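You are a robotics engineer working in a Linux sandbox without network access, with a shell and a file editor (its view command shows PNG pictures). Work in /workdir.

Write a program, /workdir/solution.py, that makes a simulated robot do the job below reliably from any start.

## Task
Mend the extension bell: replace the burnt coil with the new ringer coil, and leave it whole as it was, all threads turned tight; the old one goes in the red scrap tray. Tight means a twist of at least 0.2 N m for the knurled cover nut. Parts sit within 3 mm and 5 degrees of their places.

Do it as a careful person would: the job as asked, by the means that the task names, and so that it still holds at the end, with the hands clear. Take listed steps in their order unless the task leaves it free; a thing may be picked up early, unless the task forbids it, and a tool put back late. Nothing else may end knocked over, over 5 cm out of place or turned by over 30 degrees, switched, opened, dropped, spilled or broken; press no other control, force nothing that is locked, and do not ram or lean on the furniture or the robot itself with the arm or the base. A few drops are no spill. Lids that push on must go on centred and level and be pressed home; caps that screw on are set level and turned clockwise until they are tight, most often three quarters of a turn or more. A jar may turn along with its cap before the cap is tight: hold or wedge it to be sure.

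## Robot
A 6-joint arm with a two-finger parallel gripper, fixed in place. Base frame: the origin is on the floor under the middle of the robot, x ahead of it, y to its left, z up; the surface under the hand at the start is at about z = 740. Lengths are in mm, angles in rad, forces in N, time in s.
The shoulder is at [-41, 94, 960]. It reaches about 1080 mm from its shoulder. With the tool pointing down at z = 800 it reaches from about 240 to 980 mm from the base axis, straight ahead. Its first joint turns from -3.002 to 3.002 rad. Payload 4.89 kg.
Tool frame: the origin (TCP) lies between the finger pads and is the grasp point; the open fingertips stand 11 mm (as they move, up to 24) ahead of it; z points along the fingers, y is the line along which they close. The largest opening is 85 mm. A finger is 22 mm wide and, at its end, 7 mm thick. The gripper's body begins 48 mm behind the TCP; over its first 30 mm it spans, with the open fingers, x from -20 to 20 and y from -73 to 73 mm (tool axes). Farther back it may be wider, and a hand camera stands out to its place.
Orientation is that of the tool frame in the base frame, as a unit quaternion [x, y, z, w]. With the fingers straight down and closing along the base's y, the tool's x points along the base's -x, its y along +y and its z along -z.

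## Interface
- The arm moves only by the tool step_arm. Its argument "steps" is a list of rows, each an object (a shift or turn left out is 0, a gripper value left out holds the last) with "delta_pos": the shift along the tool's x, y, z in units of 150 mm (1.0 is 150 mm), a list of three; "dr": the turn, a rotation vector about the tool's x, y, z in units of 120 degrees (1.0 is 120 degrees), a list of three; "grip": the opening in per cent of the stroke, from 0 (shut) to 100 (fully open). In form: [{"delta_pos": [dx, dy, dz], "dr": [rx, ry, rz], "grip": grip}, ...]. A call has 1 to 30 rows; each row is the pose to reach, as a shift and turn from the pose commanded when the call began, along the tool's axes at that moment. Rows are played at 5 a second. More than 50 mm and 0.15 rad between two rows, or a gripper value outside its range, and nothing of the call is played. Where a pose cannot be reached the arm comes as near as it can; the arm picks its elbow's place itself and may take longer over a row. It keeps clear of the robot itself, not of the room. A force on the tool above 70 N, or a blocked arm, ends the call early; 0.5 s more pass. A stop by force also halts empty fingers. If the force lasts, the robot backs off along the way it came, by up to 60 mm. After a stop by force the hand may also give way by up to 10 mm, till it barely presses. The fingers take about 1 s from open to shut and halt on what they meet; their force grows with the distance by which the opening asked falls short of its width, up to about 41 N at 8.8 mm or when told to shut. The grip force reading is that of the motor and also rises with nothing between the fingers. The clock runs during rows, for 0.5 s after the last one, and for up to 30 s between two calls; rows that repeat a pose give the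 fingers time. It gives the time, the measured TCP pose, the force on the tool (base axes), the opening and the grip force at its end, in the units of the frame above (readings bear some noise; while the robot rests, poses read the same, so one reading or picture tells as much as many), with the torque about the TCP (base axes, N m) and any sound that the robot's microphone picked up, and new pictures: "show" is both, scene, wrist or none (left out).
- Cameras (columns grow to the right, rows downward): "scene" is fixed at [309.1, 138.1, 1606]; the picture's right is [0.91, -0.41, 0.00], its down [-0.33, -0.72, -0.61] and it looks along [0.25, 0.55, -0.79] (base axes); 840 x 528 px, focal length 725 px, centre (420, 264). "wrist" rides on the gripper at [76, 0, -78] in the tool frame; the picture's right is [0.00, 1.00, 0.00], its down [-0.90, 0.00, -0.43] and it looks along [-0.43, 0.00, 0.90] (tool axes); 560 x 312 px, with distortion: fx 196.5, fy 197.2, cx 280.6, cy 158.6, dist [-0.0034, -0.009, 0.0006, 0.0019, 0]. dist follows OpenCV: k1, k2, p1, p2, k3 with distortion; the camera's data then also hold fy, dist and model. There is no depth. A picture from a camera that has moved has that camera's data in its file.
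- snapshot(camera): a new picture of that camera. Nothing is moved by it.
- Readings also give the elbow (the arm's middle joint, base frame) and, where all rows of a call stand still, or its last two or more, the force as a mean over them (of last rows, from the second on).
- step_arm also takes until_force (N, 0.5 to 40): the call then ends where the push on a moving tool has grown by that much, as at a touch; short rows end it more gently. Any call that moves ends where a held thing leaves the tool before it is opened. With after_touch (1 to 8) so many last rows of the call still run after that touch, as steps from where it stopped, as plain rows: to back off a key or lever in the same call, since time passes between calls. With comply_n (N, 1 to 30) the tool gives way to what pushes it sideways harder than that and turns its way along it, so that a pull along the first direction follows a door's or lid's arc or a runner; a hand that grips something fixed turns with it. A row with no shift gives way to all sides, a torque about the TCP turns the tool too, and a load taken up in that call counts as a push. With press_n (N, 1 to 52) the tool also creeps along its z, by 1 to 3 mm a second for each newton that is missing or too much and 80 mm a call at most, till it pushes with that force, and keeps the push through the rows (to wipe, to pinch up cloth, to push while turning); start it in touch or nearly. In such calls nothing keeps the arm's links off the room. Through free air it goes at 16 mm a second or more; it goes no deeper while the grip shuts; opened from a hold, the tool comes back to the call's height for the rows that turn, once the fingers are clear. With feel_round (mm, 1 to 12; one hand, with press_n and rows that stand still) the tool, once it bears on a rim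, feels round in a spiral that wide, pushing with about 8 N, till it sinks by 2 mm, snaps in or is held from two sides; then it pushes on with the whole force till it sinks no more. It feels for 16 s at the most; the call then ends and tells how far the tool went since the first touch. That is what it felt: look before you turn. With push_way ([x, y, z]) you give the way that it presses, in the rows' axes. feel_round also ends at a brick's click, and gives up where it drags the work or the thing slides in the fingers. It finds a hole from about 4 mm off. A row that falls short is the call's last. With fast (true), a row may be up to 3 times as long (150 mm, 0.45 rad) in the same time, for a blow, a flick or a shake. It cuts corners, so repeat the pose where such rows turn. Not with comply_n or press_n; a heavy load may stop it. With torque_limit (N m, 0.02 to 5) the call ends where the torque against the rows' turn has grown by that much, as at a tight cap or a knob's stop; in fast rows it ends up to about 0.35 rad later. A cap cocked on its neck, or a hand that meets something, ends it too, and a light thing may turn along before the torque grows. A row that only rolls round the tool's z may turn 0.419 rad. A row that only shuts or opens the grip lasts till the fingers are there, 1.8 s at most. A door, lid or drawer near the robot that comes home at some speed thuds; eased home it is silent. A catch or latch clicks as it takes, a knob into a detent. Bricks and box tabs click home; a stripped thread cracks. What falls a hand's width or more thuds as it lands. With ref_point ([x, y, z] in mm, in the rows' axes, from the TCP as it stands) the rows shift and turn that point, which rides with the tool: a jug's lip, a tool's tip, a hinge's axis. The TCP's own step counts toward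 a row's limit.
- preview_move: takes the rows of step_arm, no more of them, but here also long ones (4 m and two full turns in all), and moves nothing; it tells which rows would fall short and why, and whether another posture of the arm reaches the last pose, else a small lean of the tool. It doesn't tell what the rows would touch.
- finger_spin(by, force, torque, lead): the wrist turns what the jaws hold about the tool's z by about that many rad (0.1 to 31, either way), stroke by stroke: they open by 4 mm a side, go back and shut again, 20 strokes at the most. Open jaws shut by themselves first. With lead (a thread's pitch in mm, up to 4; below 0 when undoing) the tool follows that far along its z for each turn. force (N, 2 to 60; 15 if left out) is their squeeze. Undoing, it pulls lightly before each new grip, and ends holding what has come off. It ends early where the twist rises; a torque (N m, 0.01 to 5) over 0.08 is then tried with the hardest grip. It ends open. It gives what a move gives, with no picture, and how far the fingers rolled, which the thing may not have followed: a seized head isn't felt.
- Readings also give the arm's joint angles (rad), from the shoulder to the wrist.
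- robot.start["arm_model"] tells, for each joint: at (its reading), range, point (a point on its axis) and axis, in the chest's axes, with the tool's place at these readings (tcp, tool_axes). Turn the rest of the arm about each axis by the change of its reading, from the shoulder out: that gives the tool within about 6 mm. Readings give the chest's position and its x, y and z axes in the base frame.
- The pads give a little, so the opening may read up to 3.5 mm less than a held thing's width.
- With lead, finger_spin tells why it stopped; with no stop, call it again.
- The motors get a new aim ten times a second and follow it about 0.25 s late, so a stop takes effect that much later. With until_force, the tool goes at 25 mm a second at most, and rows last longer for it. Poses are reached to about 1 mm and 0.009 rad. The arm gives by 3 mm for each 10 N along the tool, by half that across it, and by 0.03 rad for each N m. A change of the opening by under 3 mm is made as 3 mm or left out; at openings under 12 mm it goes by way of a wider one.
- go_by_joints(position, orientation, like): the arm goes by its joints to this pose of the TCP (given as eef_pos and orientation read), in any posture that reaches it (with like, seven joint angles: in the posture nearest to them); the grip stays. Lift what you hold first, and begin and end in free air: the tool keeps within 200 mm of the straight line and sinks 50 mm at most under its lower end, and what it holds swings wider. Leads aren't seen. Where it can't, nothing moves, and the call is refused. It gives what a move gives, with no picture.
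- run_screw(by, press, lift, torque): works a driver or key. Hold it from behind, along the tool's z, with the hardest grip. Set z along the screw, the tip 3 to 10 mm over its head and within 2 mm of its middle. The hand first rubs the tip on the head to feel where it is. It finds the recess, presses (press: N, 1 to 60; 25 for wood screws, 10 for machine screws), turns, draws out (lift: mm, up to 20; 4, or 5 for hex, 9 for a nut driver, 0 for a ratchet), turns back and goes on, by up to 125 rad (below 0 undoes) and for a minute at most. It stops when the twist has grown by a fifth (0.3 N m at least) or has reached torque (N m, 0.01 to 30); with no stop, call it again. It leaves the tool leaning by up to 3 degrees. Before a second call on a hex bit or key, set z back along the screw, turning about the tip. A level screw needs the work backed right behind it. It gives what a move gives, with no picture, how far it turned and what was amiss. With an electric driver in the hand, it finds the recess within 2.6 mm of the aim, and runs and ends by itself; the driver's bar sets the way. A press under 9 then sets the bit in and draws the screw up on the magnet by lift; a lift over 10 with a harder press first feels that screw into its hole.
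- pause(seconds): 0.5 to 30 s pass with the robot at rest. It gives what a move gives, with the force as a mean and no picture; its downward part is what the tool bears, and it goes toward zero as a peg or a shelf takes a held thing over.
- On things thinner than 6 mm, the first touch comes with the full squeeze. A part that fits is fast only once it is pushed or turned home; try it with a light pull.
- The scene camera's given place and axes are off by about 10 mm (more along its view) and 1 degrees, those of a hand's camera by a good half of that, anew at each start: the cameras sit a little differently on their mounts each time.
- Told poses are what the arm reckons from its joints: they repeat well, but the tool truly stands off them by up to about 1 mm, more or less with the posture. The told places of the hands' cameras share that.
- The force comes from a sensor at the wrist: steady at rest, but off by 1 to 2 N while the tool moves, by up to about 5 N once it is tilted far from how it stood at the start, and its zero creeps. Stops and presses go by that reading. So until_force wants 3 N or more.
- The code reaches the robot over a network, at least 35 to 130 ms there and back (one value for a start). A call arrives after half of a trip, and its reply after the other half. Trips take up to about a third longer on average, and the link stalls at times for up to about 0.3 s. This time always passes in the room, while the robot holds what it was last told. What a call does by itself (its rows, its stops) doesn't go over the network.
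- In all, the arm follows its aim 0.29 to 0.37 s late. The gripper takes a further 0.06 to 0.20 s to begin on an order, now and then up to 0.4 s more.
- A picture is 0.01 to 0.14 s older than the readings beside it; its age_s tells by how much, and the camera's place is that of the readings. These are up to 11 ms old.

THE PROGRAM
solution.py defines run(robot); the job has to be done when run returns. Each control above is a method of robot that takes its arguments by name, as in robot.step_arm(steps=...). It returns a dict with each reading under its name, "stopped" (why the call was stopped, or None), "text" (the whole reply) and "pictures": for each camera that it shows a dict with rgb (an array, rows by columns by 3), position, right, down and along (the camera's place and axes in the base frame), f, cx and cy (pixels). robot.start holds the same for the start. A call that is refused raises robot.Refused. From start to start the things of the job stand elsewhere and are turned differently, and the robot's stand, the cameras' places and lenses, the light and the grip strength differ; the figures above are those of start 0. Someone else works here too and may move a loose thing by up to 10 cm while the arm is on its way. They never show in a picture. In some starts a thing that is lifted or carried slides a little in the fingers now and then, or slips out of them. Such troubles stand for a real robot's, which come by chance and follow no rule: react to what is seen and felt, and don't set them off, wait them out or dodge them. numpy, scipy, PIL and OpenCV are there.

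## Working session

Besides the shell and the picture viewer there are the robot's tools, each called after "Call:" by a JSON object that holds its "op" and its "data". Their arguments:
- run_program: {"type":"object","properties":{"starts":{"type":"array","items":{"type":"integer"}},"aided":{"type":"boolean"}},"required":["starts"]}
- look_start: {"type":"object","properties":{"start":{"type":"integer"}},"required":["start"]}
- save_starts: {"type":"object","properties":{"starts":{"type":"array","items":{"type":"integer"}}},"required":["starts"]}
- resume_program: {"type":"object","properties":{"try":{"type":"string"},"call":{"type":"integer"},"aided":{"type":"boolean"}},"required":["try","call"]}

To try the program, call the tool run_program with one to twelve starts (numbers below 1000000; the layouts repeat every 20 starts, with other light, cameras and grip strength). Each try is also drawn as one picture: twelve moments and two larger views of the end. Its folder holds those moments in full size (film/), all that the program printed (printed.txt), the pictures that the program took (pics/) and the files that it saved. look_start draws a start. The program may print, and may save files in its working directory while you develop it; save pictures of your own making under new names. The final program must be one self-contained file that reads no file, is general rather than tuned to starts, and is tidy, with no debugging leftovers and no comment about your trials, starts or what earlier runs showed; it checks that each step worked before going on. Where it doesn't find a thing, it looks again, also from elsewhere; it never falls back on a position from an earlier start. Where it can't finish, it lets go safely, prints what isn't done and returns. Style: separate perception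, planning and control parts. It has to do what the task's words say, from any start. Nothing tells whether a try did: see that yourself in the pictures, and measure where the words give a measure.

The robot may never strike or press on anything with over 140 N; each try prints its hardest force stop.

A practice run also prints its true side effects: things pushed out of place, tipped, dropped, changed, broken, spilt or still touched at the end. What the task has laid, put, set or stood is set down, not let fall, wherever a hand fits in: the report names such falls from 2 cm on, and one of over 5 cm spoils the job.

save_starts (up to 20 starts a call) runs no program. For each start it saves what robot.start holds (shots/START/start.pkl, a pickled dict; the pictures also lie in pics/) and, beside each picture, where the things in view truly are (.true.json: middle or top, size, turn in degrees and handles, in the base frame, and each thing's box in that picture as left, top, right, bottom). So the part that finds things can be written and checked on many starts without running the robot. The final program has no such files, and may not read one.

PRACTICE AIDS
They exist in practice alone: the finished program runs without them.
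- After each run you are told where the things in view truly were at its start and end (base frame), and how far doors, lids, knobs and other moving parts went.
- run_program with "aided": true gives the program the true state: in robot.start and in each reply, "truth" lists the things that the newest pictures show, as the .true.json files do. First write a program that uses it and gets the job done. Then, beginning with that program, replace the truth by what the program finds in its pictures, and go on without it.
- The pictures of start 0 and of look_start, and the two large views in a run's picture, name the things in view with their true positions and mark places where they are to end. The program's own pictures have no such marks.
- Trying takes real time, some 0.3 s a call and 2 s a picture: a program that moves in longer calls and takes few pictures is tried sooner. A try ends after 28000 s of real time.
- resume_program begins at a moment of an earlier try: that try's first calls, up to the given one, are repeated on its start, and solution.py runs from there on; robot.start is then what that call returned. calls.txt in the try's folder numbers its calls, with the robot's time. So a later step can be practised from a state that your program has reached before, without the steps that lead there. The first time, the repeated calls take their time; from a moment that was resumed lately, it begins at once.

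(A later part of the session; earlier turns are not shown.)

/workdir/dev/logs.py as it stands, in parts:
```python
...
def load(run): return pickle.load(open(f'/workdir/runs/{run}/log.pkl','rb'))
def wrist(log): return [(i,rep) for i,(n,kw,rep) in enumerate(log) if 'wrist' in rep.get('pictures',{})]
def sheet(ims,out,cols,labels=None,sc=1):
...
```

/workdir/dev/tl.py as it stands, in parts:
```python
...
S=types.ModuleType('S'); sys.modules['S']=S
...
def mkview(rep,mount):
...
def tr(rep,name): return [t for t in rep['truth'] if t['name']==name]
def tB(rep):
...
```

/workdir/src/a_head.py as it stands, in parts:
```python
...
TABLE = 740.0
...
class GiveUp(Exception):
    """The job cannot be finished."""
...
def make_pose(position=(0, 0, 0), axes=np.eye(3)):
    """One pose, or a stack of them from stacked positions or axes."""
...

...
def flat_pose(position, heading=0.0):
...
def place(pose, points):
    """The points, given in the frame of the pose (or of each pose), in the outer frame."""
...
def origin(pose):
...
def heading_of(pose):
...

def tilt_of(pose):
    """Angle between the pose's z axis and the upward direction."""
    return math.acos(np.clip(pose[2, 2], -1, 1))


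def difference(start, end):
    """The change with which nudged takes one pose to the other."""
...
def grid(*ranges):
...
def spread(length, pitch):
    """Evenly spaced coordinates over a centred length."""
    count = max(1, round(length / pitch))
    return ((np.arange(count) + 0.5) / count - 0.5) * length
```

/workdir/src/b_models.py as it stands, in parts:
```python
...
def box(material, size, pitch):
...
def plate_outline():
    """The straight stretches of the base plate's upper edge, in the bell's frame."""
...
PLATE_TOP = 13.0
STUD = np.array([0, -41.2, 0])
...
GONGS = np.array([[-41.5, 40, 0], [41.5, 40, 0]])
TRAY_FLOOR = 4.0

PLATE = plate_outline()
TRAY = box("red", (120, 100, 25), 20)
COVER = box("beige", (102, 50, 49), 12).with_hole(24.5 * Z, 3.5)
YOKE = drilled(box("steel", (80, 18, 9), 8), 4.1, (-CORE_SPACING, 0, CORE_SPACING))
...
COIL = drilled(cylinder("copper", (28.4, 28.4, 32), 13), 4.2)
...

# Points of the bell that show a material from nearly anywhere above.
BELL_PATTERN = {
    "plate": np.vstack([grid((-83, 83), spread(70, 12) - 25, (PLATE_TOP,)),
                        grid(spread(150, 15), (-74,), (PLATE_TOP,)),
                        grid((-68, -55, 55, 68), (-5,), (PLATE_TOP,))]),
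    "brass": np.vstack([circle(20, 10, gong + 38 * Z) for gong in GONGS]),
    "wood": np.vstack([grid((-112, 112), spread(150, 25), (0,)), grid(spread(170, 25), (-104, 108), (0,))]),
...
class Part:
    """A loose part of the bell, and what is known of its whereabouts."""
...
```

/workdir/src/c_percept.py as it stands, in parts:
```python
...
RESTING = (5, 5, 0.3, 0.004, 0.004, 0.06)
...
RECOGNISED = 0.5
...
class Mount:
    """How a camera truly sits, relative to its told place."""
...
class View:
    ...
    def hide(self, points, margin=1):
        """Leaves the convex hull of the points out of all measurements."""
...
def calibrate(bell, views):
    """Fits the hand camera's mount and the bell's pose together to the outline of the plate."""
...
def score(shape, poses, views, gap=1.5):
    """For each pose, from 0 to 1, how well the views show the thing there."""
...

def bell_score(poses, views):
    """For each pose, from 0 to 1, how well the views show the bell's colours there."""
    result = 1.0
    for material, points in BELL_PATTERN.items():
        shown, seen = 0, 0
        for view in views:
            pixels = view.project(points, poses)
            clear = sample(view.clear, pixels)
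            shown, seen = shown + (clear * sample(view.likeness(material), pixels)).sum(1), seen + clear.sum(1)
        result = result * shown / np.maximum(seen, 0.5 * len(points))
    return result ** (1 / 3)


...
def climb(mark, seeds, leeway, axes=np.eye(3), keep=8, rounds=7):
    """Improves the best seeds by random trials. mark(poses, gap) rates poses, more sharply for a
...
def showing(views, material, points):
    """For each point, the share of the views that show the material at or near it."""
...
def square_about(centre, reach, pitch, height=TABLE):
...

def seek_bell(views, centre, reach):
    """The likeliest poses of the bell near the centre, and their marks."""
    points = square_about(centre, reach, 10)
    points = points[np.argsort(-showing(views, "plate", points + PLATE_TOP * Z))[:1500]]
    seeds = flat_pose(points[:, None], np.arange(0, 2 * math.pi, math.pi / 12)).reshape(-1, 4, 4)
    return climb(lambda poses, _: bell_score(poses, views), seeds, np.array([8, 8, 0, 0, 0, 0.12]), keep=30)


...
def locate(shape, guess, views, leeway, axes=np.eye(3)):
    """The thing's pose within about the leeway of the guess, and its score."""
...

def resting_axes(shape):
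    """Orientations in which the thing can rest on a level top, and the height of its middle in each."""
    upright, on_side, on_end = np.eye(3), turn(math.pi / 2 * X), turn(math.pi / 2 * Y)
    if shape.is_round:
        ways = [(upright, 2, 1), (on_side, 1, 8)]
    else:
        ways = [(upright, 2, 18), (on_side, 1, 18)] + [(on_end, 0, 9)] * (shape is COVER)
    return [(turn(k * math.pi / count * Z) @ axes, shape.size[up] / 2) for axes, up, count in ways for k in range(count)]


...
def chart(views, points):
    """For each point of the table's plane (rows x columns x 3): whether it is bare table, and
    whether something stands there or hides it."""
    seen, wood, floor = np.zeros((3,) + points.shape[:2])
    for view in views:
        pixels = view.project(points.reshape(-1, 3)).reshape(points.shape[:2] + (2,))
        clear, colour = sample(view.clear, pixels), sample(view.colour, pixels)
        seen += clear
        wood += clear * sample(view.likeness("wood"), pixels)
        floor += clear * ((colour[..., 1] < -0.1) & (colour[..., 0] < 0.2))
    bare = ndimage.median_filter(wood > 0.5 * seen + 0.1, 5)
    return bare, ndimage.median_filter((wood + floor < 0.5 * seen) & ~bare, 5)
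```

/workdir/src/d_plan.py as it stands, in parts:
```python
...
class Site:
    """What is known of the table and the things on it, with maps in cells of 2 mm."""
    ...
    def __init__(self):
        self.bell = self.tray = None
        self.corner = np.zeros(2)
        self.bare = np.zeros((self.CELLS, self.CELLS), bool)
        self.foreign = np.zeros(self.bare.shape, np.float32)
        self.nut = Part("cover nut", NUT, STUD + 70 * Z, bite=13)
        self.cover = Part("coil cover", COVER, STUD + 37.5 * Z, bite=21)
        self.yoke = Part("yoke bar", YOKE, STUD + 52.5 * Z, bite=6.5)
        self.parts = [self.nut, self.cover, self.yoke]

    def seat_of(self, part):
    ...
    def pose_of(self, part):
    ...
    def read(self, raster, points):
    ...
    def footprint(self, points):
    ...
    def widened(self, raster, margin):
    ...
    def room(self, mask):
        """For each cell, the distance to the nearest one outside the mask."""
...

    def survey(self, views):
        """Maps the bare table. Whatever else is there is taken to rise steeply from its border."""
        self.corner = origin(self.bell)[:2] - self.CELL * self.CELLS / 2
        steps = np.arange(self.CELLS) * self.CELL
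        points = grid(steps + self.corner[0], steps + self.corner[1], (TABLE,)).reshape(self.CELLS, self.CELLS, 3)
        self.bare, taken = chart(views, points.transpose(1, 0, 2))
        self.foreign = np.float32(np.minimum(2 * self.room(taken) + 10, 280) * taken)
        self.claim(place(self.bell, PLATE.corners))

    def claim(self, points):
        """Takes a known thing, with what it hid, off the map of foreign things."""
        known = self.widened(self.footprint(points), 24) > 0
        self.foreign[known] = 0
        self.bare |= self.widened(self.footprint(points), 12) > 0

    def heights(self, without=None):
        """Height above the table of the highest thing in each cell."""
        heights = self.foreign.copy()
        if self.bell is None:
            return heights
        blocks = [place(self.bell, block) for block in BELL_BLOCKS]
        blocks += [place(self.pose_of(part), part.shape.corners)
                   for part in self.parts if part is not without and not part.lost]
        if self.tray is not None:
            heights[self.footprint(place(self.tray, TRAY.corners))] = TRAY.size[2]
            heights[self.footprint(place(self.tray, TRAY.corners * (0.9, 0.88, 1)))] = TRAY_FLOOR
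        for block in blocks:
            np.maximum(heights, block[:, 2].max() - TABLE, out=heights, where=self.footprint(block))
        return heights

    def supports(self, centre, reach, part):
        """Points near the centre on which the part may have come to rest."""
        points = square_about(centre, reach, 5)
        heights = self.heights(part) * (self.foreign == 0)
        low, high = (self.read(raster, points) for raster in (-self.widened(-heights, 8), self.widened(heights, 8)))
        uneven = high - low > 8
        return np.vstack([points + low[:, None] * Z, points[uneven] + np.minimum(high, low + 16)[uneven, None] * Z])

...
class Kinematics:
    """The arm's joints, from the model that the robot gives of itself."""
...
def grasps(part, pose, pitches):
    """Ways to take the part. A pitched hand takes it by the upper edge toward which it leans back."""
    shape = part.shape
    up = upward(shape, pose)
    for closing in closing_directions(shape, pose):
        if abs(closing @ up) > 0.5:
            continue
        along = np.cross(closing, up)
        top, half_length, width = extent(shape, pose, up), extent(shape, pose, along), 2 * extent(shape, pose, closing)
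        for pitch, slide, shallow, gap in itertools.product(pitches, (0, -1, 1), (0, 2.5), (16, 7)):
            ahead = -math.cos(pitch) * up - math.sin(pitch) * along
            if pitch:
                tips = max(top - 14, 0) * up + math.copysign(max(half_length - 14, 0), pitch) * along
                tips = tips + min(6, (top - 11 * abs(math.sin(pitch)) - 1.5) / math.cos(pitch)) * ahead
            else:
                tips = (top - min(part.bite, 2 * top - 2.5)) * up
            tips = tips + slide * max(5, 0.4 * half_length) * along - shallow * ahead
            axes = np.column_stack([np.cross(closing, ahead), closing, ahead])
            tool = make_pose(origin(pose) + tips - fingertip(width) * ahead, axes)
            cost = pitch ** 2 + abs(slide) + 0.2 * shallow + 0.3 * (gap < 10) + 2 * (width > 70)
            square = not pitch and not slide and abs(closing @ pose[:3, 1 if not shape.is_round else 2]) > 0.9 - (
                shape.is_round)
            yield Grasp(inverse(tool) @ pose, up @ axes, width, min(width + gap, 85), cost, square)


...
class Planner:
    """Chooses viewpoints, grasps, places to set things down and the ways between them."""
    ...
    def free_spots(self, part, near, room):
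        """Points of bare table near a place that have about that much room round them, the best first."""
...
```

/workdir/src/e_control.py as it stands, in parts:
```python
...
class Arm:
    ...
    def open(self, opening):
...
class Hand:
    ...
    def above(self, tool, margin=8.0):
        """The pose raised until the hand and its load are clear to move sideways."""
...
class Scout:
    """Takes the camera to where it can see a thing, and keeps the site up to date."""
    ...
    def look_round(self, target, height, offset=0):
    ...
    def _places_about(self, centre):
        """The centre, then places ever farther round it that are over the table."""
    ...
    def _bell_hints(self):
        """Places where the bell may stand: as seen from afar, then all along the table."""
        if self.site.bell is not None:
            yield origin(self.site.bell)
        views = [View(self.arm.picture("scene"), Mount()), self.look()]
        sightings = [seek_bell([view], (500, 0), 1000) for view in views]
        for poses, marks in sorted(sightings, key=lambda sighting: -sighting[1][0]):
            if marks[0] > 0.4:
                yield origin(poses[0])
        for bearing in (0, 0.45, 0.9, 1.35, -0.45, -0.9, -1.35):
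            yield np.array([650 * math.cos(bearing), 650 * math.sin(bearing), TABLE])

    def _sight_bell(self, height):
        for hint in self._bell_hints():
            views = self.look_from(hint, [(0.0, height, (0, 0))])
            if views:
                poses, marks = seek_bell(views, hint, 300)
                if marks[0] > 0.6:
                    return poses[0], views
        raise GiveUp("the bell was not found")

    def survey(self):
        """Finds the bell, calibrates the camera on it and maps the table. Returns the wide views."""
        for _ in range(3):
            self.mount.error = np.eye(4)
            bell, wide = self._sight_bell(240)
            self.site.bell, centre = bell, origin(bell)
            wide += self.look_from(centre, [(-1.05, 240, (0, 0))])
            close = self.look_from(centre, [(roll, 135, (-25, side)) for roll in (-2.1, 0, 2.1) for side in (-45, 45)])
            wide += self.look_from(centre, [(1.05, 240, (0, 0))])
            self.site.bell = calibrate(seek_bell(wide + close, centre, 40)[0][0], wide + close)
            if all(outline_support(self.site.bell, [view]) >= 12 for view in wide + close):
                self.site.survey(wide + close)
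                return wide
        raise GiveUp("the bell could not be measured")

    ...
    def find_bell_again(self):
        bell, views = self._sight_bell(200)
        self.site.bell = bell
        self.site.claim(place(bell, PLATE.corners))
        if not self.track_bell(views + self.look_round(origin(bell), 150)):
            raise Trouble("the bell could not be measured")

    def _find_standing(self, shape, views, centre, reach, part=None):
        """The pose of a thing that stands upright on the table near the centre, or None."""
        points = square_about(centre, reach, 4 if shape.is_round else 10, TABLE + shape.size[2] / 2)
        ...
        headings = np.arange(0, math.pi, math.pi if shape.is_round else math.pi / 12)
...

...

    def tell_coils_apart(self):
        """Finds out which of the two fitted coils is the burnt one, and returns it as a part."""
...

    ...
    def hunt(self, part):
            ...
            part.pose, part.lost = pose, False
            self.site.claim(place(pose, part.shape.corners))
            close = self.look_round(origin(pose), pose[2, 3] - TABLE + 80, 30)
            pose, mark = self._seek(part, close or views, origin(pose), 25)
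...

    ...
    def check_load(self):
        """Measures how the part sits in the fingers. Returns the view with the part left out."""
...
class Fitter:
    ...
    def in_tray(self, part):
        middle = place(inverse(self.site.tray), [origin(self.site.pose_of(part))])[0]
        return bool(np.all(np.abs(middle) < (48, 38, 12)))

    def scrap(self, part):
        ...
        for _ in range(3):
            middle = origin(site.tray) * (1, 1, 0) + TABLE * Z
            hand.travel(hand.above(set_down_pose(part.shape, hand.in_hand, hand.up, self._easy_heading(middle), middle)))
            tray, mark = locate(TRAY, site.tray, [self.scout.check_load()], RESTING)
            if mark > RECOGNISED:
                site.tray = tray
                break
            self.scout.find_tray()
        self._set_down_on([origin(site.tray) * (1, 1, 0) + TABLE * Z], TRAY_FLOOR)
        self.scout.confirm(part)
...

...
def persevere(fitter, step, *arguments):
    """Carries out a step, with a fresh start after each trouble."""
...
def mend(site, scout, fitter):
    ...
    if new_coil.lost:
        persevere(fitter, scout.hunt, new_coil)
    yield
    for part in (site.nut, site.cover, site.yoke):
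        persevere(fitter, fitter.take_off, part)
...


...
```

View /workdir/pics/v.png

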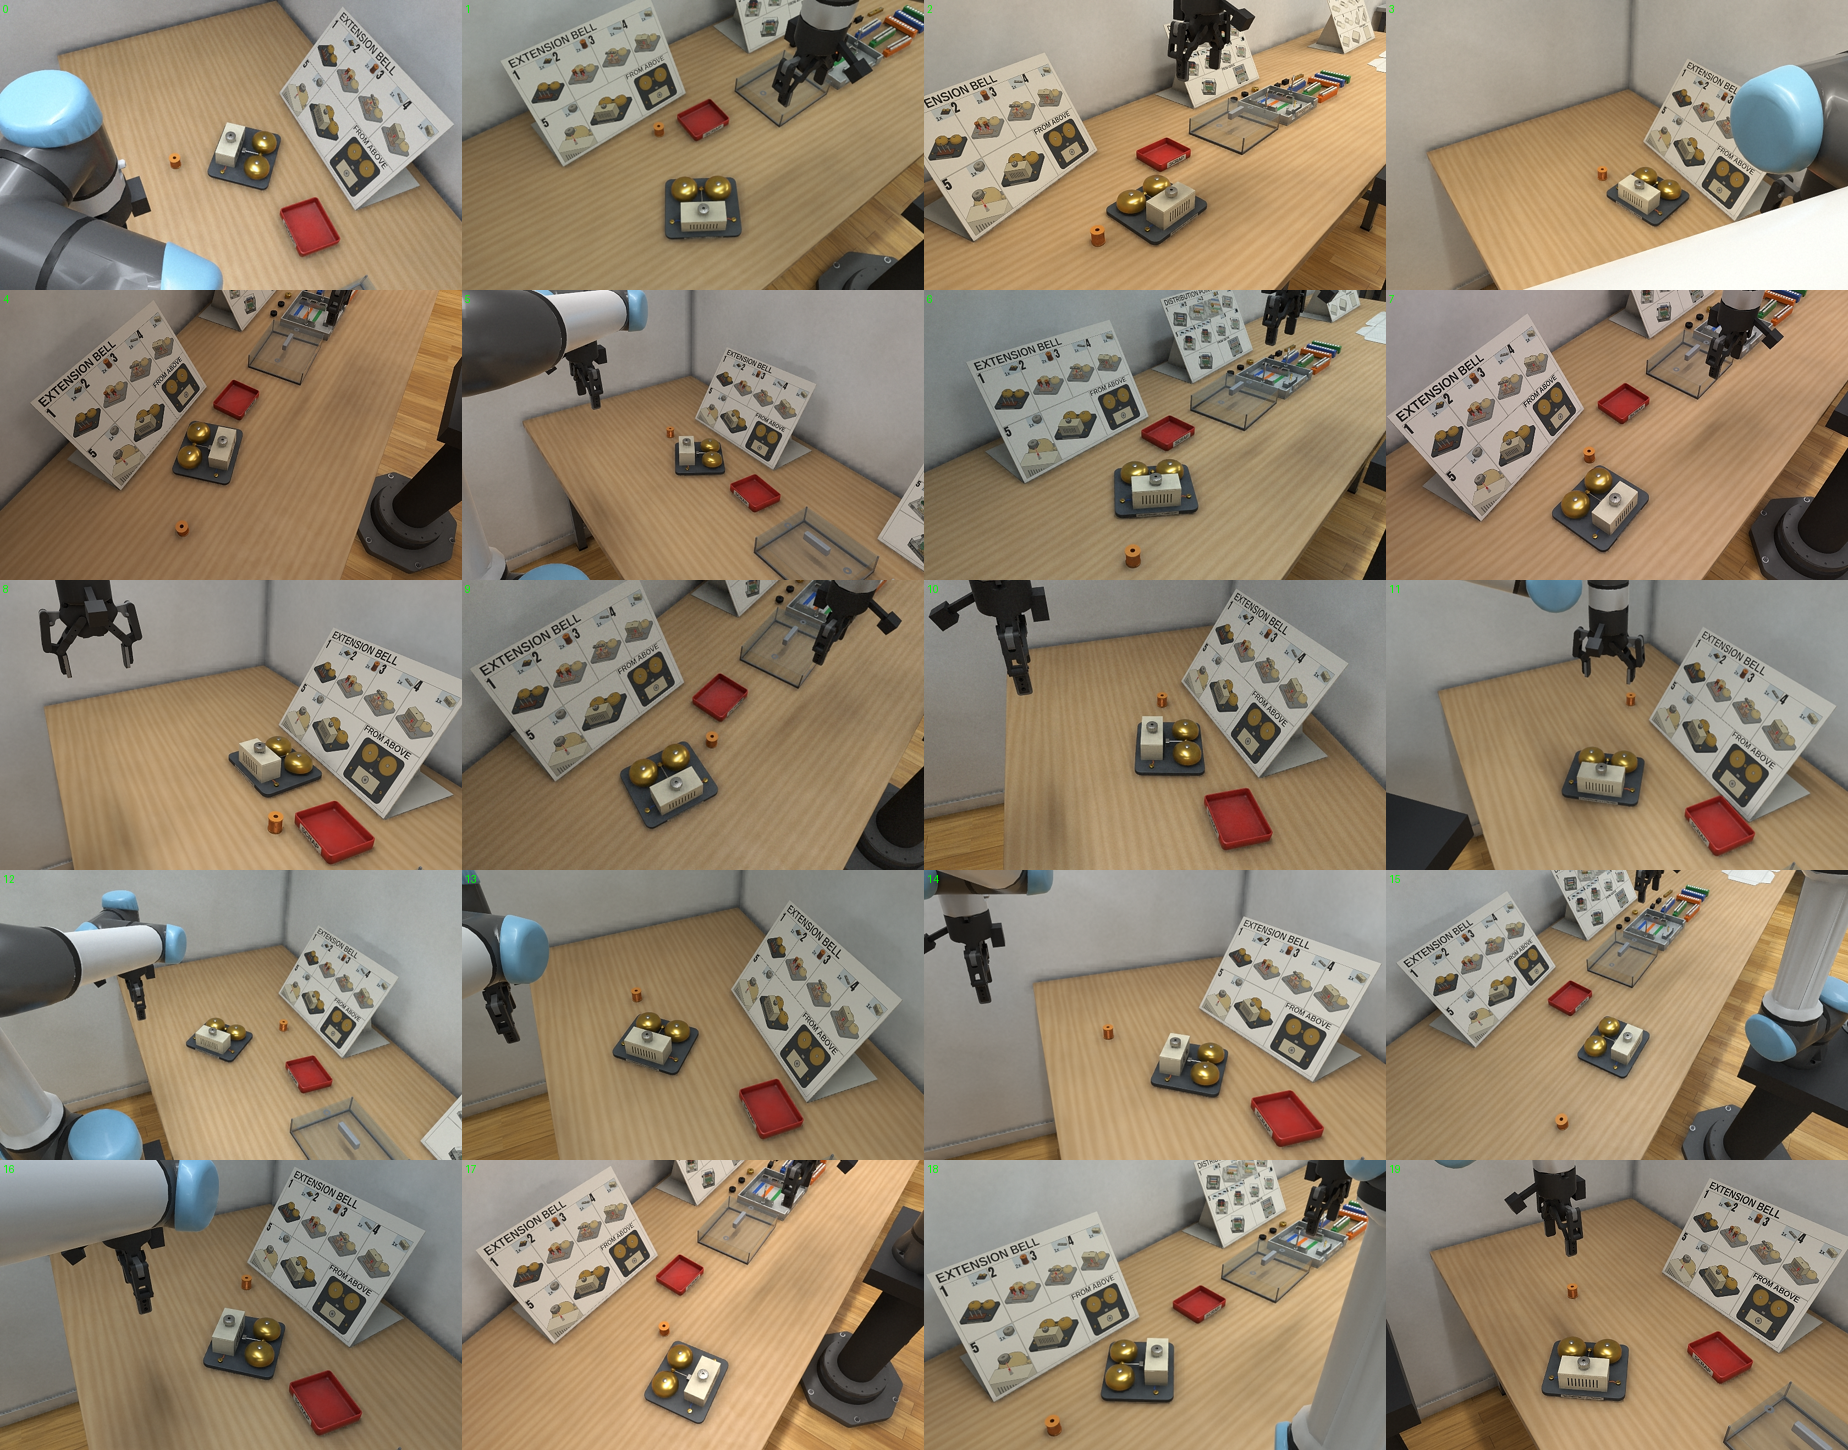

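```bash
cd /workdir; python3 - <<'E'
import re
def sub(f,a,b,n=1):
    s=open(f).read(); assert s.count(a)>=1,(f,a); open(f,'w').write(s.replace(a,b) if n==0 else s.replace(a,b,n))
sub('src/a_head.py','''def tilt_of(pose):
    """Angle between the pose's z axis and the upward direction."""
    return math.acos(np.clip(pose[2, 2], -1, 1))


''','')
sub('src/a_head.py','''    return ((np.arange(count) + 0.5) / count - 0.5) * length
''','''    return ((np.arange(count) + 0.5) / count - 0.5) * length


def rectangle(half_x, half_y, height, pitch):
    """Points along the sides of a level, centred rectangle."""
    return np.vstack([grid((-half_x, half_x), spread(2 * half_y, pitch), (height,)),
                      grid(spread(2 * half_x, pitch), (-half_y, half_y), (height,))])
''')
sub('src/b_models.py','''TRAY_FLOOR = 4.0

PLATE = plate_outline()
TRAY = box("red", (120, 100, 25), 20)
''','''
# The tray's frame lies on the table under its middle.
TRAY_FLOOR = 4.0
TRAY_RIM = grid((-60, 60), (-50, 50), (25,))

PLATE = plate_outline()
''')
sub('src/b_models.py','''# Points of the bell that show a material from nearly anywhere above.''','''# Points that show a material from nearly anywhere above.
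TRAY_PATTERN = {
    "red": np.vstack([rectangle(57, 47, 25, 12), rectangle(50, 38, TRAY_FLOOR, 25)]),
    "wood": np.vstack([rectangle(72, 62, 12, 20), rectangle(84, 74, 12, 30)]),
}''')
sub('src/c_percept.py','''def bell_score(poses, views):
    """For each pose, from 0 to 1, how well the views show the bell's colours there."""
    result = 1.0
    for material, points in BELL_PATTERN.items():''','''def pattern_score(pattern, poses, views):
    """For each pose, from 0 to 1, how well the views show the pattern's colours there."""
    result = 1.0
    for material, points in pattern.items():''')
sub('src/c_percept.py','return result ** (1 / 3)','return result ** (1 / len(pattern))')
sub('src/c_percept.py','''def seek_bell(views, centre, reach):
    """The likeliest poses of the bell near the centre, and their marks."""
    points = square_about(centre, reach, 10)
    points = points[np.argsort(-showing(views, "plate", points + PLATE_TOP * Z))[:1500]]
    seeds = flat_pose(points[:, None], np.arange(0, 2 * math.pi, math.pi / 12)).reshape(-1, 4, 4)
    return climb(lambda poses, _: bell_score(poses, views), seeds, np.array([8, 8, 0, 0, 0, 0.12]), keep=30)
''','''def seek_pattern(pattern, views, centre, reach):
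    """The likeliest pose of the pattern on the table near the centre, and its score."""
    material, marks = next(iter(pattern.items()))
    points = square_about(centre, reach, 10)
    points = points[np.argsort(-showing(views, material, points + marks[0, 2] * Z))[:1500]]
    seeds = flat_pose(points[:, None], np.arange(0, 2 * math.pi, math.pi / 12)).reshape(-1, 4, 4)
    poses, scores = climb(lambda trials, _: pattern_score(pattern, trials, views), seeds,
                          np.array([8, 8, 0, 0, 0, 0.12]), keep=30)
    return poses[0], float(scores[0])
''')
sub('src/c_percept.py','''    bare = ndimage.median_filter(wood > 0.5 * seen + 0.1, 5)
    return bare, ndimage.median_filter((wood + floor < 0.5 * seen) & ~bare, 5)
''','''    return wood > 0.5 * seen - 0.1 * np.sign(seen - 0.5), wood + floor < 0.5 * seen - 0.1
''')
sub('src/d_plan.py','''        self.bare, taken = chart(views, points.transpose(1, 0, 2))
        self.foreign = np.float32(np.minimum(2 * self.room(taken) + 10, 280) * taken)
        self.claim(place(self.bell, PLATE.corners))
''','''        bare, taken = chart(views, points.transpose(1, 0, 2))
        self.taken = self.widened(self.room(taken) > 5, 5) > 0
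        self.bare = (self.room(self.widened(bare, 5)) > 5) & ~self.taken
        self.claim(place(self.bell, PLATE.corners))
''')
sub('src/d_plan.py','''        known = self.widened(self.footprint(points), 24) > 0
        self.foreign[known] = 0
        self.bare |= self.widened(self.footprint(points), 12) > 0
''','''        near = self.room(~self.footprint(points))
        pieces, _ = ndimage.label(self.taken & (near > 12))
        known = (near <= 12) | (self.taken & ~np.isin(pieces, pieces[near > 45]) & (pieces > 0))
        self.taken &= ~known
        self.bare |= known
        solid = self.room(self.widened(self.taken, 30)) > 30
        self.foreign = np.float32(np.minimum(2 * self.room(solid) + 10, 280) * solid)
''')
sub('src/d_plan.py','''        self.bare = np.zeros((self.CELLS, self.CELLS), bool)
''','''        self.bare, self.taken = np.zeros((2, self.CELLS, self.CELLS), bool)
''')
sub('src/d_plan.py','''            heights[self.footprint(place(self.tray, TRAY.corners))] = TRAY.size[2]
            heights[self.footprint(place(self.tray, TRAY.corners * (0.9, 0.88, 1)))] = TRAY_FLOOR
''','''            heights[self.footprint(place(self.tray, TRAY_RIM))] = TRAY_RIM[0, 2]
            heights[self.footprint(place(self.tray, TRAY_RIM * 0.88))] = TRAY_FLOOR
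''')
sub('src/d_plan.py','''        along = np.cross(closing, up)
''','''        along = np.cross(closing, up)
        across = shape.is_round or abs(closing @ pose[:3, 0]) < 0.5
''')
sub('src/d_plan.py','''            square = not pitch and not slide and abs(closing @ pose[:3, 1 if not shape.is_round else 2]) > 0.9 - (
                shape.is_round)
''','''            square = across and not pitch and not slide
''')
sub('src/e_control.py','''        sightings = [seek_bell([view], (500, 0), 1000) for view in views]
        for poses, marks in sorted(sightings, key=lambda sighting: -sighting[1][0]):
            if marks[0] > 0.4:
                yield origin(poses[0])''','''        sightings = [seek_pattern(BELL_PATTERN, [view], (500, 0), 1000) for view in views]
        for pose, mark in sorted(sightings, key=lambda sighting: -sighting[1]):
            if mark > 0.4:
                yield origin(pose)''')
sub('src/e_control.py','''                poses, marks = seek_bell(views, hint, 300)
                if marks[0] > 0.6:
                    return poses[0], views''','''                pose, mark = seek_pattern(BELL_PATTERN, views, hint, 300)
                if mark > 0.6:
                    return pose, views''')
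sub('src/e_control.py','seek_bell(wide + close, centre, 40)[0][0]','seek_pattern(BELL_PATTERN, wide + close, centre, 40)[0]')
s=open('src/e_control.py').read()
a=s.index('    def _find_standing'); b=s.index('    def tell_coils_apart')
s=s[:a]+'''    def sight_tray(self, views, centre, reach):
        """Notes the tray's pose, if the views show it near the centre. Returns whether they do."""
        pose, mark = seek_pattern(TRAY_PATTERN, views, centre, reach) if views else (None, 0)
        if mark > 0.75:
            self.site.tray = pose
            self.site.claim(place(pose, TRAY_RIM))
        return mark > 0.75

    def find_tray(self, views=()):
        centre = origin(self.site.bell if self.site.tray is None else self.site.tray)
        if not self.sight_tray(views, centre, 500) and not any(
                self.sight_tray(self.look_round(spot, 220), spot, 300) for spot in self._places_about(centre)):
            raise GiveUp("the scrap tray was not found")

    def find_new_coil(self, views):
        """The new coil as a part; it is still lost if the views do not show it."""
        pose, mark = seek_standing(COIL, views, self.site.open_table(500))
        coil = Part("new coil", COIL, STUD + 32 * Z, bite=20, pose=self.site.bell, lost=True)
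        if mark > RECOGNISED:
            coil.pose, coil.lost = pose, False
            self.site.claim(place(pose, COIL.corners))
        self.site.parts.append(coil)
        return coil

'''+s[b:]
open('src/e_control.py','w').write(s)
sub('src/c_percept.py','''def resting_axes(shape):''','''def seek_standing(shape, views, supports):
    """Searches for a round thing that stands on one of the support points. Returns its pose and score."""
    likely = supports[np.argsort(-showing(views, shape.material, supports + shape.size[2] * Z))[:1500]]
    poses, _ = climb(lambda trials, gap: score(shape, trials, views, gap), make_pose(likely + shape.size[2] / 2 * Z),
                     np.array([4, 4, 0, 0, 0, 0]), keep=30)
    return locate(shape, poses[0], views, RESTING)


def resting_axes(shape):''')
sub('src/d_plan.py','''    def supports(self, centre, reach, part):''','''    def open_table(self, reach):
        """Points of the table round the bell where nothing tall is known to stand."""
        points = square_about(origin(self.bell), reach, 4)
        return points[(self.read(self.foreign, points) < 90) & (self.read(self.heights() - self.foreign, points) < 5)]

    def supports(self, centre, reach, part):''')
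sub('src/e_control.py','''            middle = origin(site.tray) * (1, 1, 0) + TABLE * Z
''','''            middle = origin(site.tray)
''')
sub('src/e_control.py','''            tray, mark = locate(TRAY, site.tray, [self.scout.check_load()], RESTING)
            if mark > RECOGNISED:
                site.tray = tray
                break
''','''            if self.scout.sight_tray([self.scout.check_load()], middle, 30):
                break
''')
sub('src/e_control.py','[origin(site.tray) * (1, 1, 0) + TABLE * Z], TRAY_FLOOR','[origin(site.tray)], TRAY_FLOOR')
sub('src/e_control.py','np.abs(middle) < (48, 38, 12)','np.abs(middle) < (48, 38, 24)')
E
cd dev; cat > t5.py <<'E'
from tl import *
ims=[];lab=[]
for r in sys.argv[1:]:
    L=load(r); W=wrist(L); m=S.Mount(); vs=[mkview(rep,m) for i,rep in W[1:7]]
    t0=time.time(); B=S.seek_pattern(S.BELL_PATTERN,vs[:1],tB(W[1][1])[:3,3]+[20,-20,0],300); b=S.seek_pattern(S.BELL_PATTERN,vs,B[0][:3,3],40)[0]
    site=S.Site(); site.bell=S.calibrate(b,vs); t1=time.time(); site.survey(vs); t2=time.time()
    K=S.Kinematics(L[0][2]); P=S.Planner(site,K)
    class H: pass
    h=H(); h.arm=None; h.site=site; h.planner=P; sc=S.Scout(h)
    sc.sight_tray(vs[:3],site.bell[:3,3],500); c=sc.find_new_coil(vs[:3]); t3=time.time()
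    T={t['name']:t for i,rep in W[:7] for t in rep['truth']}
    near=[]
    for i,rep in W[7:]:
        if np.linalg.norm(np.array(rep['eef_pos'][:2])-T['scrap tray']['centre'][:2])<15 and rep['gripper_width']<32:
            v=mkview(rep,m); v.hide(S.place(S.make_pose(tr(rep,'burnt coil')[0]['centre']),S.COIL.corners),4)
            p,mk=S.seek_pattern(S.TRAY_PATTERN,[v],T['scrap tray']['centre'],30); near.append((rep['eef_pos'][2],(p[:2,3]-T['scrap tray']['centre'][:2]).round(),round(mk,2)))
    print(r,f'{B[1]:.2f}','tray',None if site.tray is None else (site.tray[:2,3]-T['scrap tray']['centre'][:2],S.pattern_score(S.TRAY_PATTERN,site.tray[None],vs[:3])),near,'coil',c.lost,c.pose[:3,3]-T['ringer coil']['centre'],np.diff([t0,t1,t2,t3]))
    for part in(site.nut,site.cover,site.yoke):
        sp=next(P.free_spots(part,S.origin(site.seat_of(part)),max(part.shape.size)/2+32)); part.pose=S.flat_pose(sp+part.shape.size[2]/2*S.Z,S.heading_of(site.bell))
    Hh=site.heights(); im=np.zeros(Hh.shape+(3,),np.uint8); im[site.bare]=(120,100,60); im[Hh>0]=cv2.applyColorMap((Hh*1.5).clip(0,255).astype(np.uint8),cv2.COLORMAP_JET)[Hh>0][:,::-1]
    ims.append(im[::-1][100:600,100:600]); lab.append(r)
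sheet(ims,'/workdir/pics/v.png',4,lab,0.85)
E
python3 t5.py $(cd ../runs; ls -d 007* 008*)
```

```text
007_start1 0.99 tray (array([-6.75, -2.95]), array([0.88], dtype=float32)) [(844.1, array([-1.,  1.]), 0.99), (789.3, array([-0., -1.]), 0.93), (779.8, array([-1.,  1.]), 0.93)] coil False [-1.44 -3.78  0.25] [0.58 0.32 0.74]
007_start2 0.98 tray (array([-0.36, -0.55]), array([0.91], dtype=float32)) [(844.1, array([-0., -2.]), 0.98), (789.6, array([-1., -1.]), 0.95), (779.8, array([-1., -1.]), 0.95)] coil False [0.85 0.68 0.39] [0.47 0.3  0.74]
007_start6 1.00 tray (array([-2.86, -2.63]), array([0.9], dtype=float32)) [(844.6, array([-1.,  0.]), 0.97), (789.6, array([-2., -0.]), 0.91), (780.5, array([-1.,  1.]), 0.9)] coil False [1.25 1.49 0.71] [0.48 0.28 0.75]
007_start9 0.99 tray (array([-3.75, -1.61]), array([0.93], dtype=float32)) [(833.5, array([-0., -3.]), 1.0), (778.3, array([ 0., -3.]), 0.94), (769.2, array([-2., -0.]), 0.9)] coil False [-2.08 -0.25  0.45] [0.47 0.29 0.73]
008_start0 0.88 tray (array([1.32, 1.82]), array([0.92], dtype=float32)) [] coil False [0.26 0.39 0.26] [0.47 0.26 0.77]
008_start11 0.99 tray (array([-1.61,  2.94]), array([0.82], dtype=float32)) [(844.7, array([-2.,  2.]), 0.91), (790.1, array([-1.,  1.]), 0.84), (779.8, array([-3.,  2.]), 0.89)] coil False [1.55 1.09 0.1 ] [0.46 0.27 0.74]
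008_start12 1.00 tray (array([-3.4 , -0.06]), array([0.88], dtype=float32)) [(844.1, array([-1.,  1.]), 0.97), (790.0, array([-1.,  0.]), 0.91), (780.7, array([-2.,  1.]), 0.92)] coil False [ 0.75 -0.18  0.04] [0.45 0.3  0.79]
008_start15 1.00 tray (array([-2.23, -0.64]), array([0.9], dtype=float32)) [(846.1, array([-1., -1.]), 0.99), (791.2, array([-1., -0.]), 0.93), (780.2, array([-2., -0.]), 0.96)] coil False [1.5  1.73 0.65] [0.47 0.26 0.78]
008_start17 0.97 tray (array([1.26, 4.17]), array([0.86], dtype=float32)) [(846.0, array([ 1., -0.]), 0.96), (790.8, array([ 0., -1.]), 0.93), (780.0, array([0., 0.]), 0.92)] coil False [1.17 2.28 0.22] [0.48 0.3  0.76]
008_start18 0.99 tray (array([1.19, 0.82]), array([0.84], dtype=float32)) [(845.9, array([1., 0.]), 1.0), (790.3, array([ 0., -2.]), 0.9), (780.4, array([ 2., -3.]), 0.91)] coil False [-1.08  1.51  0.67] [0.52 0.3  0.73]
008_start19 0.99 tray (array([-2.24, -2.3 ]), array([0.8], dtype=float32)) [(844.7, array([ 0., -1.]), 0.99), (790.3, array([-2., -1.]), 0.92), (779.5, array([ 1., -0.]), 0.93)] coil False [1.75 0.41 0.24] [0.54 0.29 0.76]
008_start3 0.98 tray (array([3.64, 0.27]), array([0.93], dtype=float32)) [(845.1, array([-0., -0.]), 0.95), (789.9, array([-0., -2.]), 0.96), (780.1, array([ 0., -2.]), 0.96)] coil False [-0.42  0.32  0.5 ] [0.45 0.29 0.74]
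008_start4 1.00 tray (array([-1.15, -1.56]), array([0.97], dtype=float32)) [(845.8, array([-1., -2.]), 0.93)] coil False [1.06 0.03 0.83] [0.46 0.27 0.73]
008_start5 0.96 tray (array([-1.25, -0.51]), array([0.91], dtype=float32)) [(845.2, array([-0., -0.]), 0.99), (790.5, array([ 2., -2.]), 0.92), (779.4, array([ 1., -1.]), 0.89)] coil False [ 2.48 -0.41  0.08] [0.49 0.27 0.78]
008_start7 0.98 tray (array([1.25, 3.41]), array([0.86], dtype=float32)) [(845.2, array([ 2., -0.]), 0.98), (790.8, array([-0., -2.]), 0.96), (779.9, array([0., 0.]), 0.92)] coil False [1.62 0.57 0.19] [0.46 0.3  0.74]
008_start8 0.78 tray (array([1.96, 1.72]), array([0.96], dtype=float32)) [(844.2, array([-1.,  1.]), 0.98), (789.2, array([-2.,  1.]), 0.93), (780.4, array([1., 1.]), 0.92)] coil True [ 176.52 -103.13  -16.  ] [0.49 0.27 0.71]
```

View /workdir/pics/v.png

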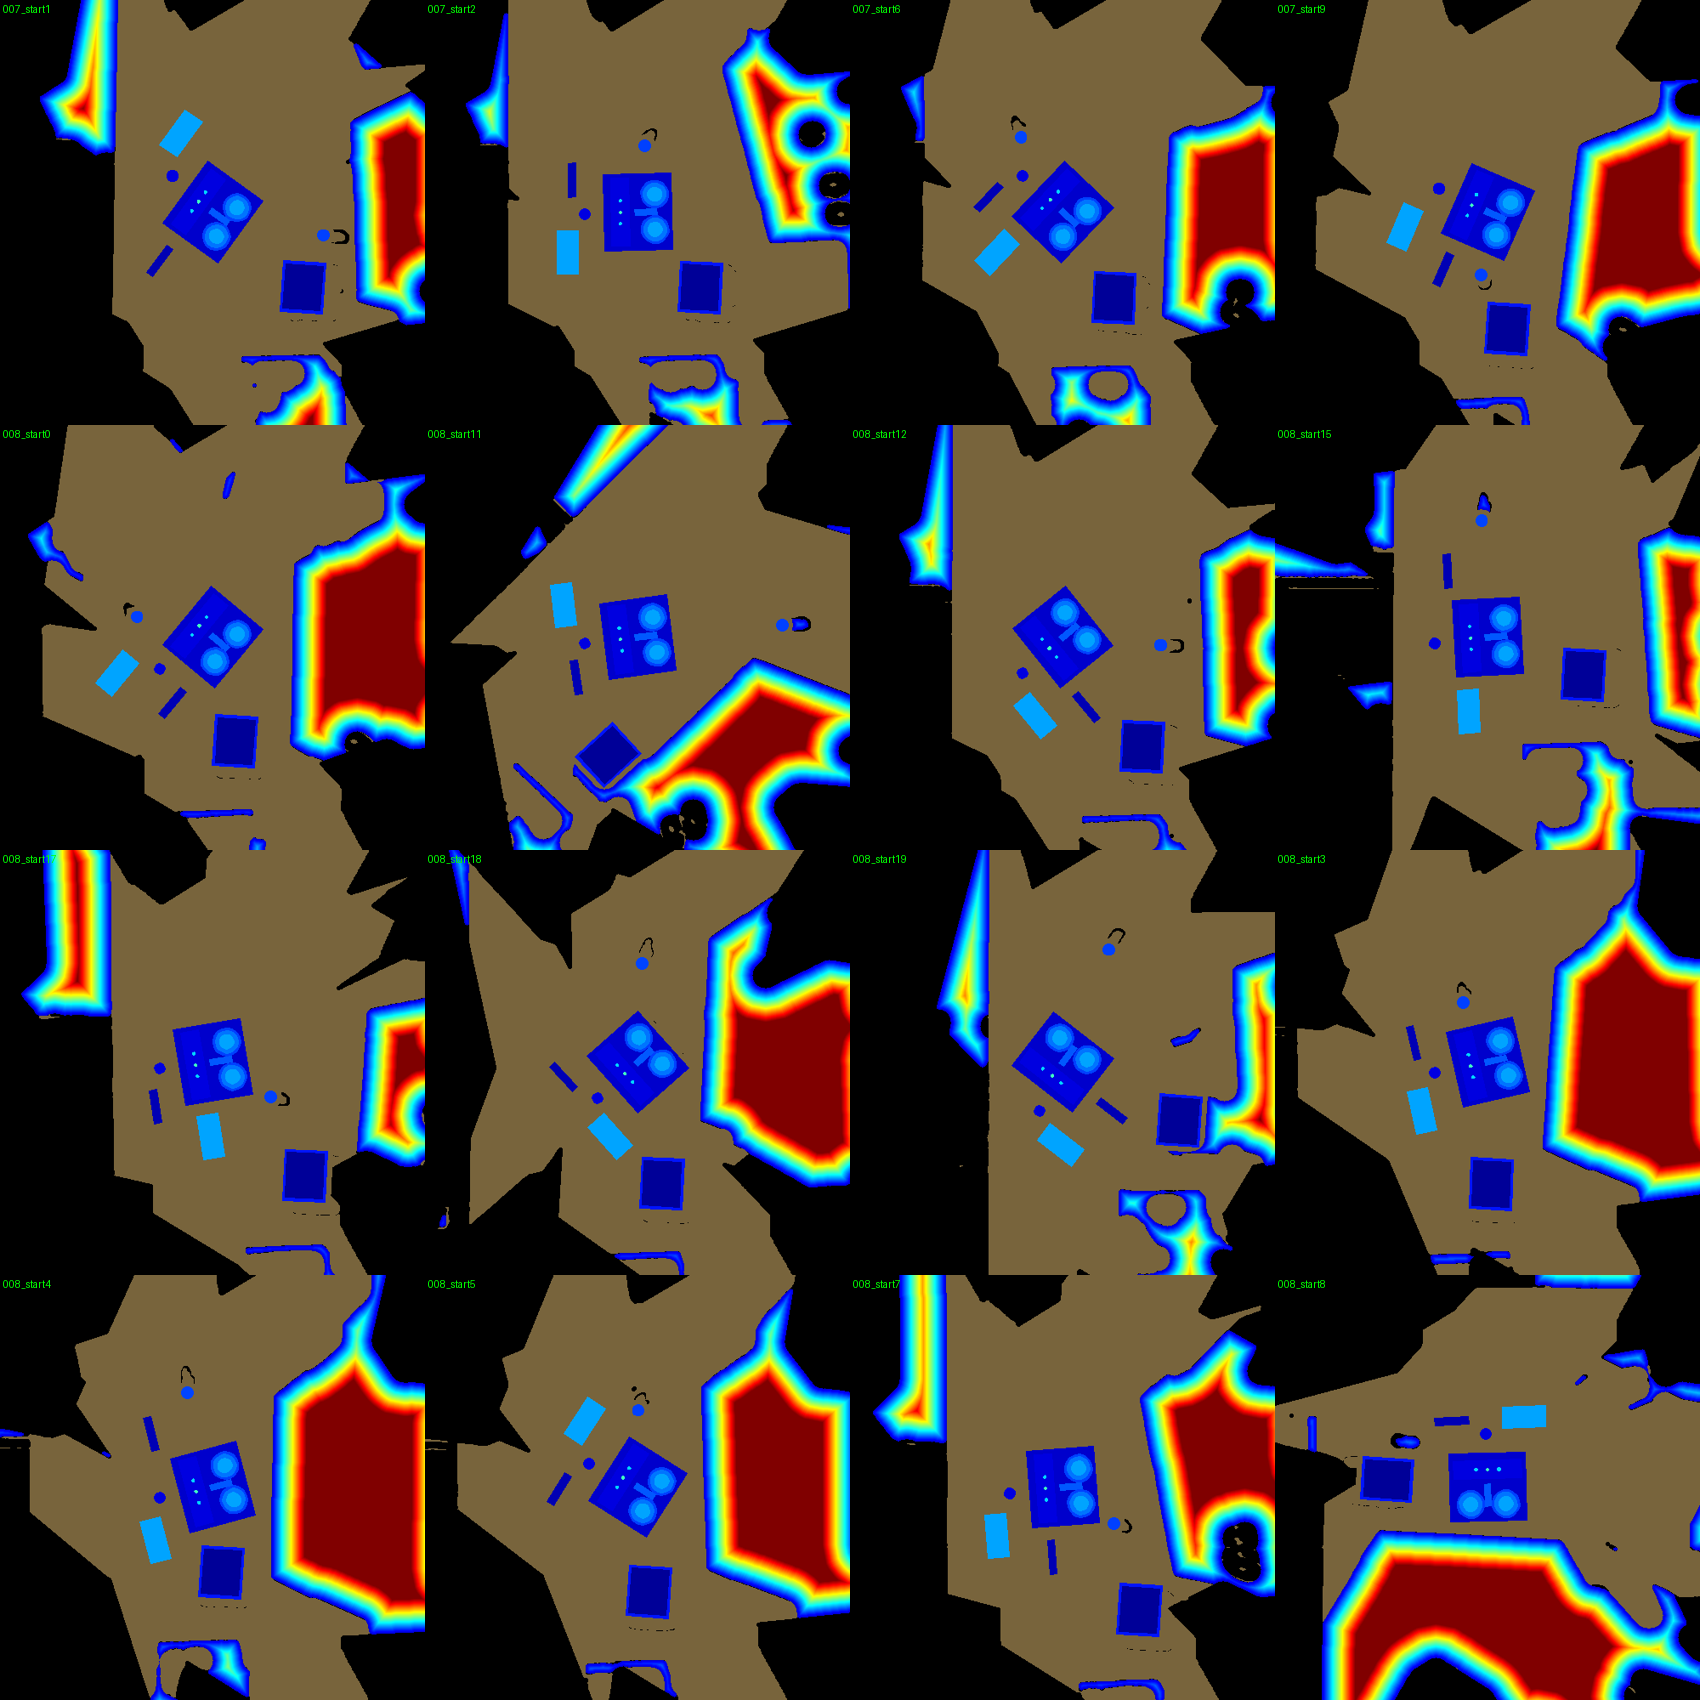

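```bash
cd /workdir; cat > dev/ed.py <<'E'
def sub(f,a,b,n=1):
    f='/workdir/src/'+f; s=open(f).read(); assert s.count(a)>=1,(f,a)
    assert n!=1 or s.count(a)==1,('many',f,a)
    open(f,'w').write(s.replace(a,b))
def between(f,a,b,new):
    f='/workdir/src/'+f; s=open(f).read(); i=s.index(a); j=s.index(b,i); open(f,'w').write(s[:i]+new+s[j:])
E
cd dev; python3 - <<'E'
from ed import *
between('d_plan.py','    def survey(self, views):','    def heights(','''    def survey(self, views):
        """Maps the bare table. Whatever is there besides the known things is taken to rise steeply
        from its border."""
        self.corner = origin(self.bell)[:2] - self.CELL * self.CELLS / 2
        steps = np.arange(self.CELLS) * self.CELL
        points = grid(steps + self.corner[0], steps + self.corner[1], (TABLE,)).reshape(self.CELLS, self.CELLS, 3)
        known = self.blocks() + ([] if self.tray is None else [place(self.tray, TRAY_RIM)])
        for view, block in itertools.product(views, known):
            view.hide(np.vstack([block, block * (1, 1, 0) + TABLE * Z]), 3)
        bare, taken = chart(views, points.transpose(1, 0, 2))
        bare |= self.widened(np.any([self.footprint(block) for block in known], axis=0), 25) > 0
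        taken = self.room(self.widened(self.room(taken) > 5, 45)) > 40
        self.bare = (self.room(self.widened(bare, 5)) > 5) & ~taken
        self.foreign = np.float32(np.minimum(2 * self.room(taken) + 10, 280) * taken)

    def blocks(self, without=None):
        """The bell and its parts, as points whose hull is filled up to their height."""
        parts = [part for part in self.parts if part is not without and not part.lost]
        return ([place(self.bell, block) for block in BELL_BLOCKS]
                + [place(self.pose_of(part), part.shape.corners) for part in parts])

''')
sub('d_plan.py','''        blocks = [place(self.bell, block) for block in BELL_BLOCKS]
        blocks += [place(self.pose_of(part), part.shape.corners)
                   for part in self.parts if part is not without and not part.lost]
''','')
sub('d_plan.py','for block in blocks:','for block in self.blocks(without):')
sub('d_plan.py','''        self.bare, self.taken = np.zeros((2, self.CELLS, self.CELLS), bool)
''','''        self.bare = np.zeros((self.CELLS, self.CELLS), bool)
''')
sub('e_control.py','''        self.site.claim(place(bell, PLATE.corners))
''','')
sub('e_control.py','''            self.site.claim(place(pose, TRAY_RIM))
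''','')
sub('e_control.py','''            self.site.claim(place(pose, COIL.corners))
''','')
sub('e_control.py','''            self.site.claim(place(pose, part.shape.corners))
''','')
sub('e_control.py','maps the table. Returns the wide views.','maps the table. Returns the views.')
sub('e_control.py','                return wide\n','                return wide + close\n')
sub('e_control.py','''        persevere(fitter, scout.hunt, new_coil)
''','''        persevere(fitter, scout.hunt, new_coil)
    site.survey(views)
''')
E
sed -i 's/sc.sight_tray(vs\[:3\]/sc.sight_tray(vs/; s/find_new_coil(vs\[:3\]); t3/find_new_coil(vs); site.survey(vs); t3/; s/,near,/,/' t5.py; python3 t5.py $(cd ../runs; ls -d 007* 008*)
```

```text
007_start1 0.99 tray (array([-6.5, -2.8]), array([0.], dtype=float32)) coil False [-1.71 -3.81  0.42] [0.54 0.4  1.99]
007_start2 0.98 tray (array([ 0.25, -0.79]), array([0.], dtype=float32)) coil False [0.67 0.46 0.63] [0.5  0.31 1.68]
007_start6 1.00 tray (array([-1.99, -3.23]), array([0.], dtype=float32)) coil False [1.33 1.34 1.19] [0.48 0.38 1.98]
007_start9 0.99 tray (array([-3.77, -1.57]), array([0.], dtype=float32)) coil False [-2.31 -0.09  0.98] [0.53 0.35 1.8 ]
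008_start0 0.88 tray (array([1.17, 1.57]), array([0.], dtype=float32)) coil False [0.26 0.36 0.26] [0.52 0.29 1.95]
008_start11 0.99 tray (array([-1.67,  3.15]), array([0.], dtype=float32)) coil False [1.64 1.15 0.26] [0.51 0.42 1.82]
008_start12 1.00 tray (array([-3.06,  0.06]), array([0.], dtype=float32)) coil False [-0.62  0.12  0.86] [0.53 0.31 1.79]
008_start15 1.00 tray (array([-2.34, -0.  ]), array([0.], dtype=float32)) coil False [1.44 1.67 0.54] [0.6  0.38 2.11]
008_start17 0.97 tray (array([0.93, 4.13]), array([0.], dtype=float32)) coil False [0.94 2.23 0.7 ] [0.63 0.33 1.83]
008_start18 0.99 tray (array([1.06, 1.44]), array([0.], dtype=float32)) coil False [-1.11  1.36  1.04] [0.49 0.31 1.79]
008_start19 0.99 tray (array([-2.93, -1.71]), array([0.], dtype=float32)) coil False [ 1.37 -0.03  0.88] [0.55 0.31 1.75]
008_start3 0.98 tray (array([3.66, 0.49]), array([0.], dtype=float32)) coil False [-0.37 -0.06  0.83] [0.52 0.38 1.69]
008_start4 1.00 tray (array([-1.28, -1.73]), array([0.], dtype=float32)) coil False [1.13 0.11 0.92] [0.69 0.35 2.43]
008_start5 0.96 tray (array([-1.65, -0.88]), array([0.], dtype=float32)) coil False [ 2.47 -0.44  0.65] [0.71 0.44 1.69]
008_start7 0.98 tray (array([1.3, 3.2]), array([0.], dtype=float32)) coil False [1.36 0.55 0.68] [0.49 0.39 2.2 ]
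008_start8 0.78 tray (array([1.98, 1.68]), array([0.], dtype=float32)) coil True [ 176.52 -103.13  -16.  ] [0.7  0.44 1.98]
```

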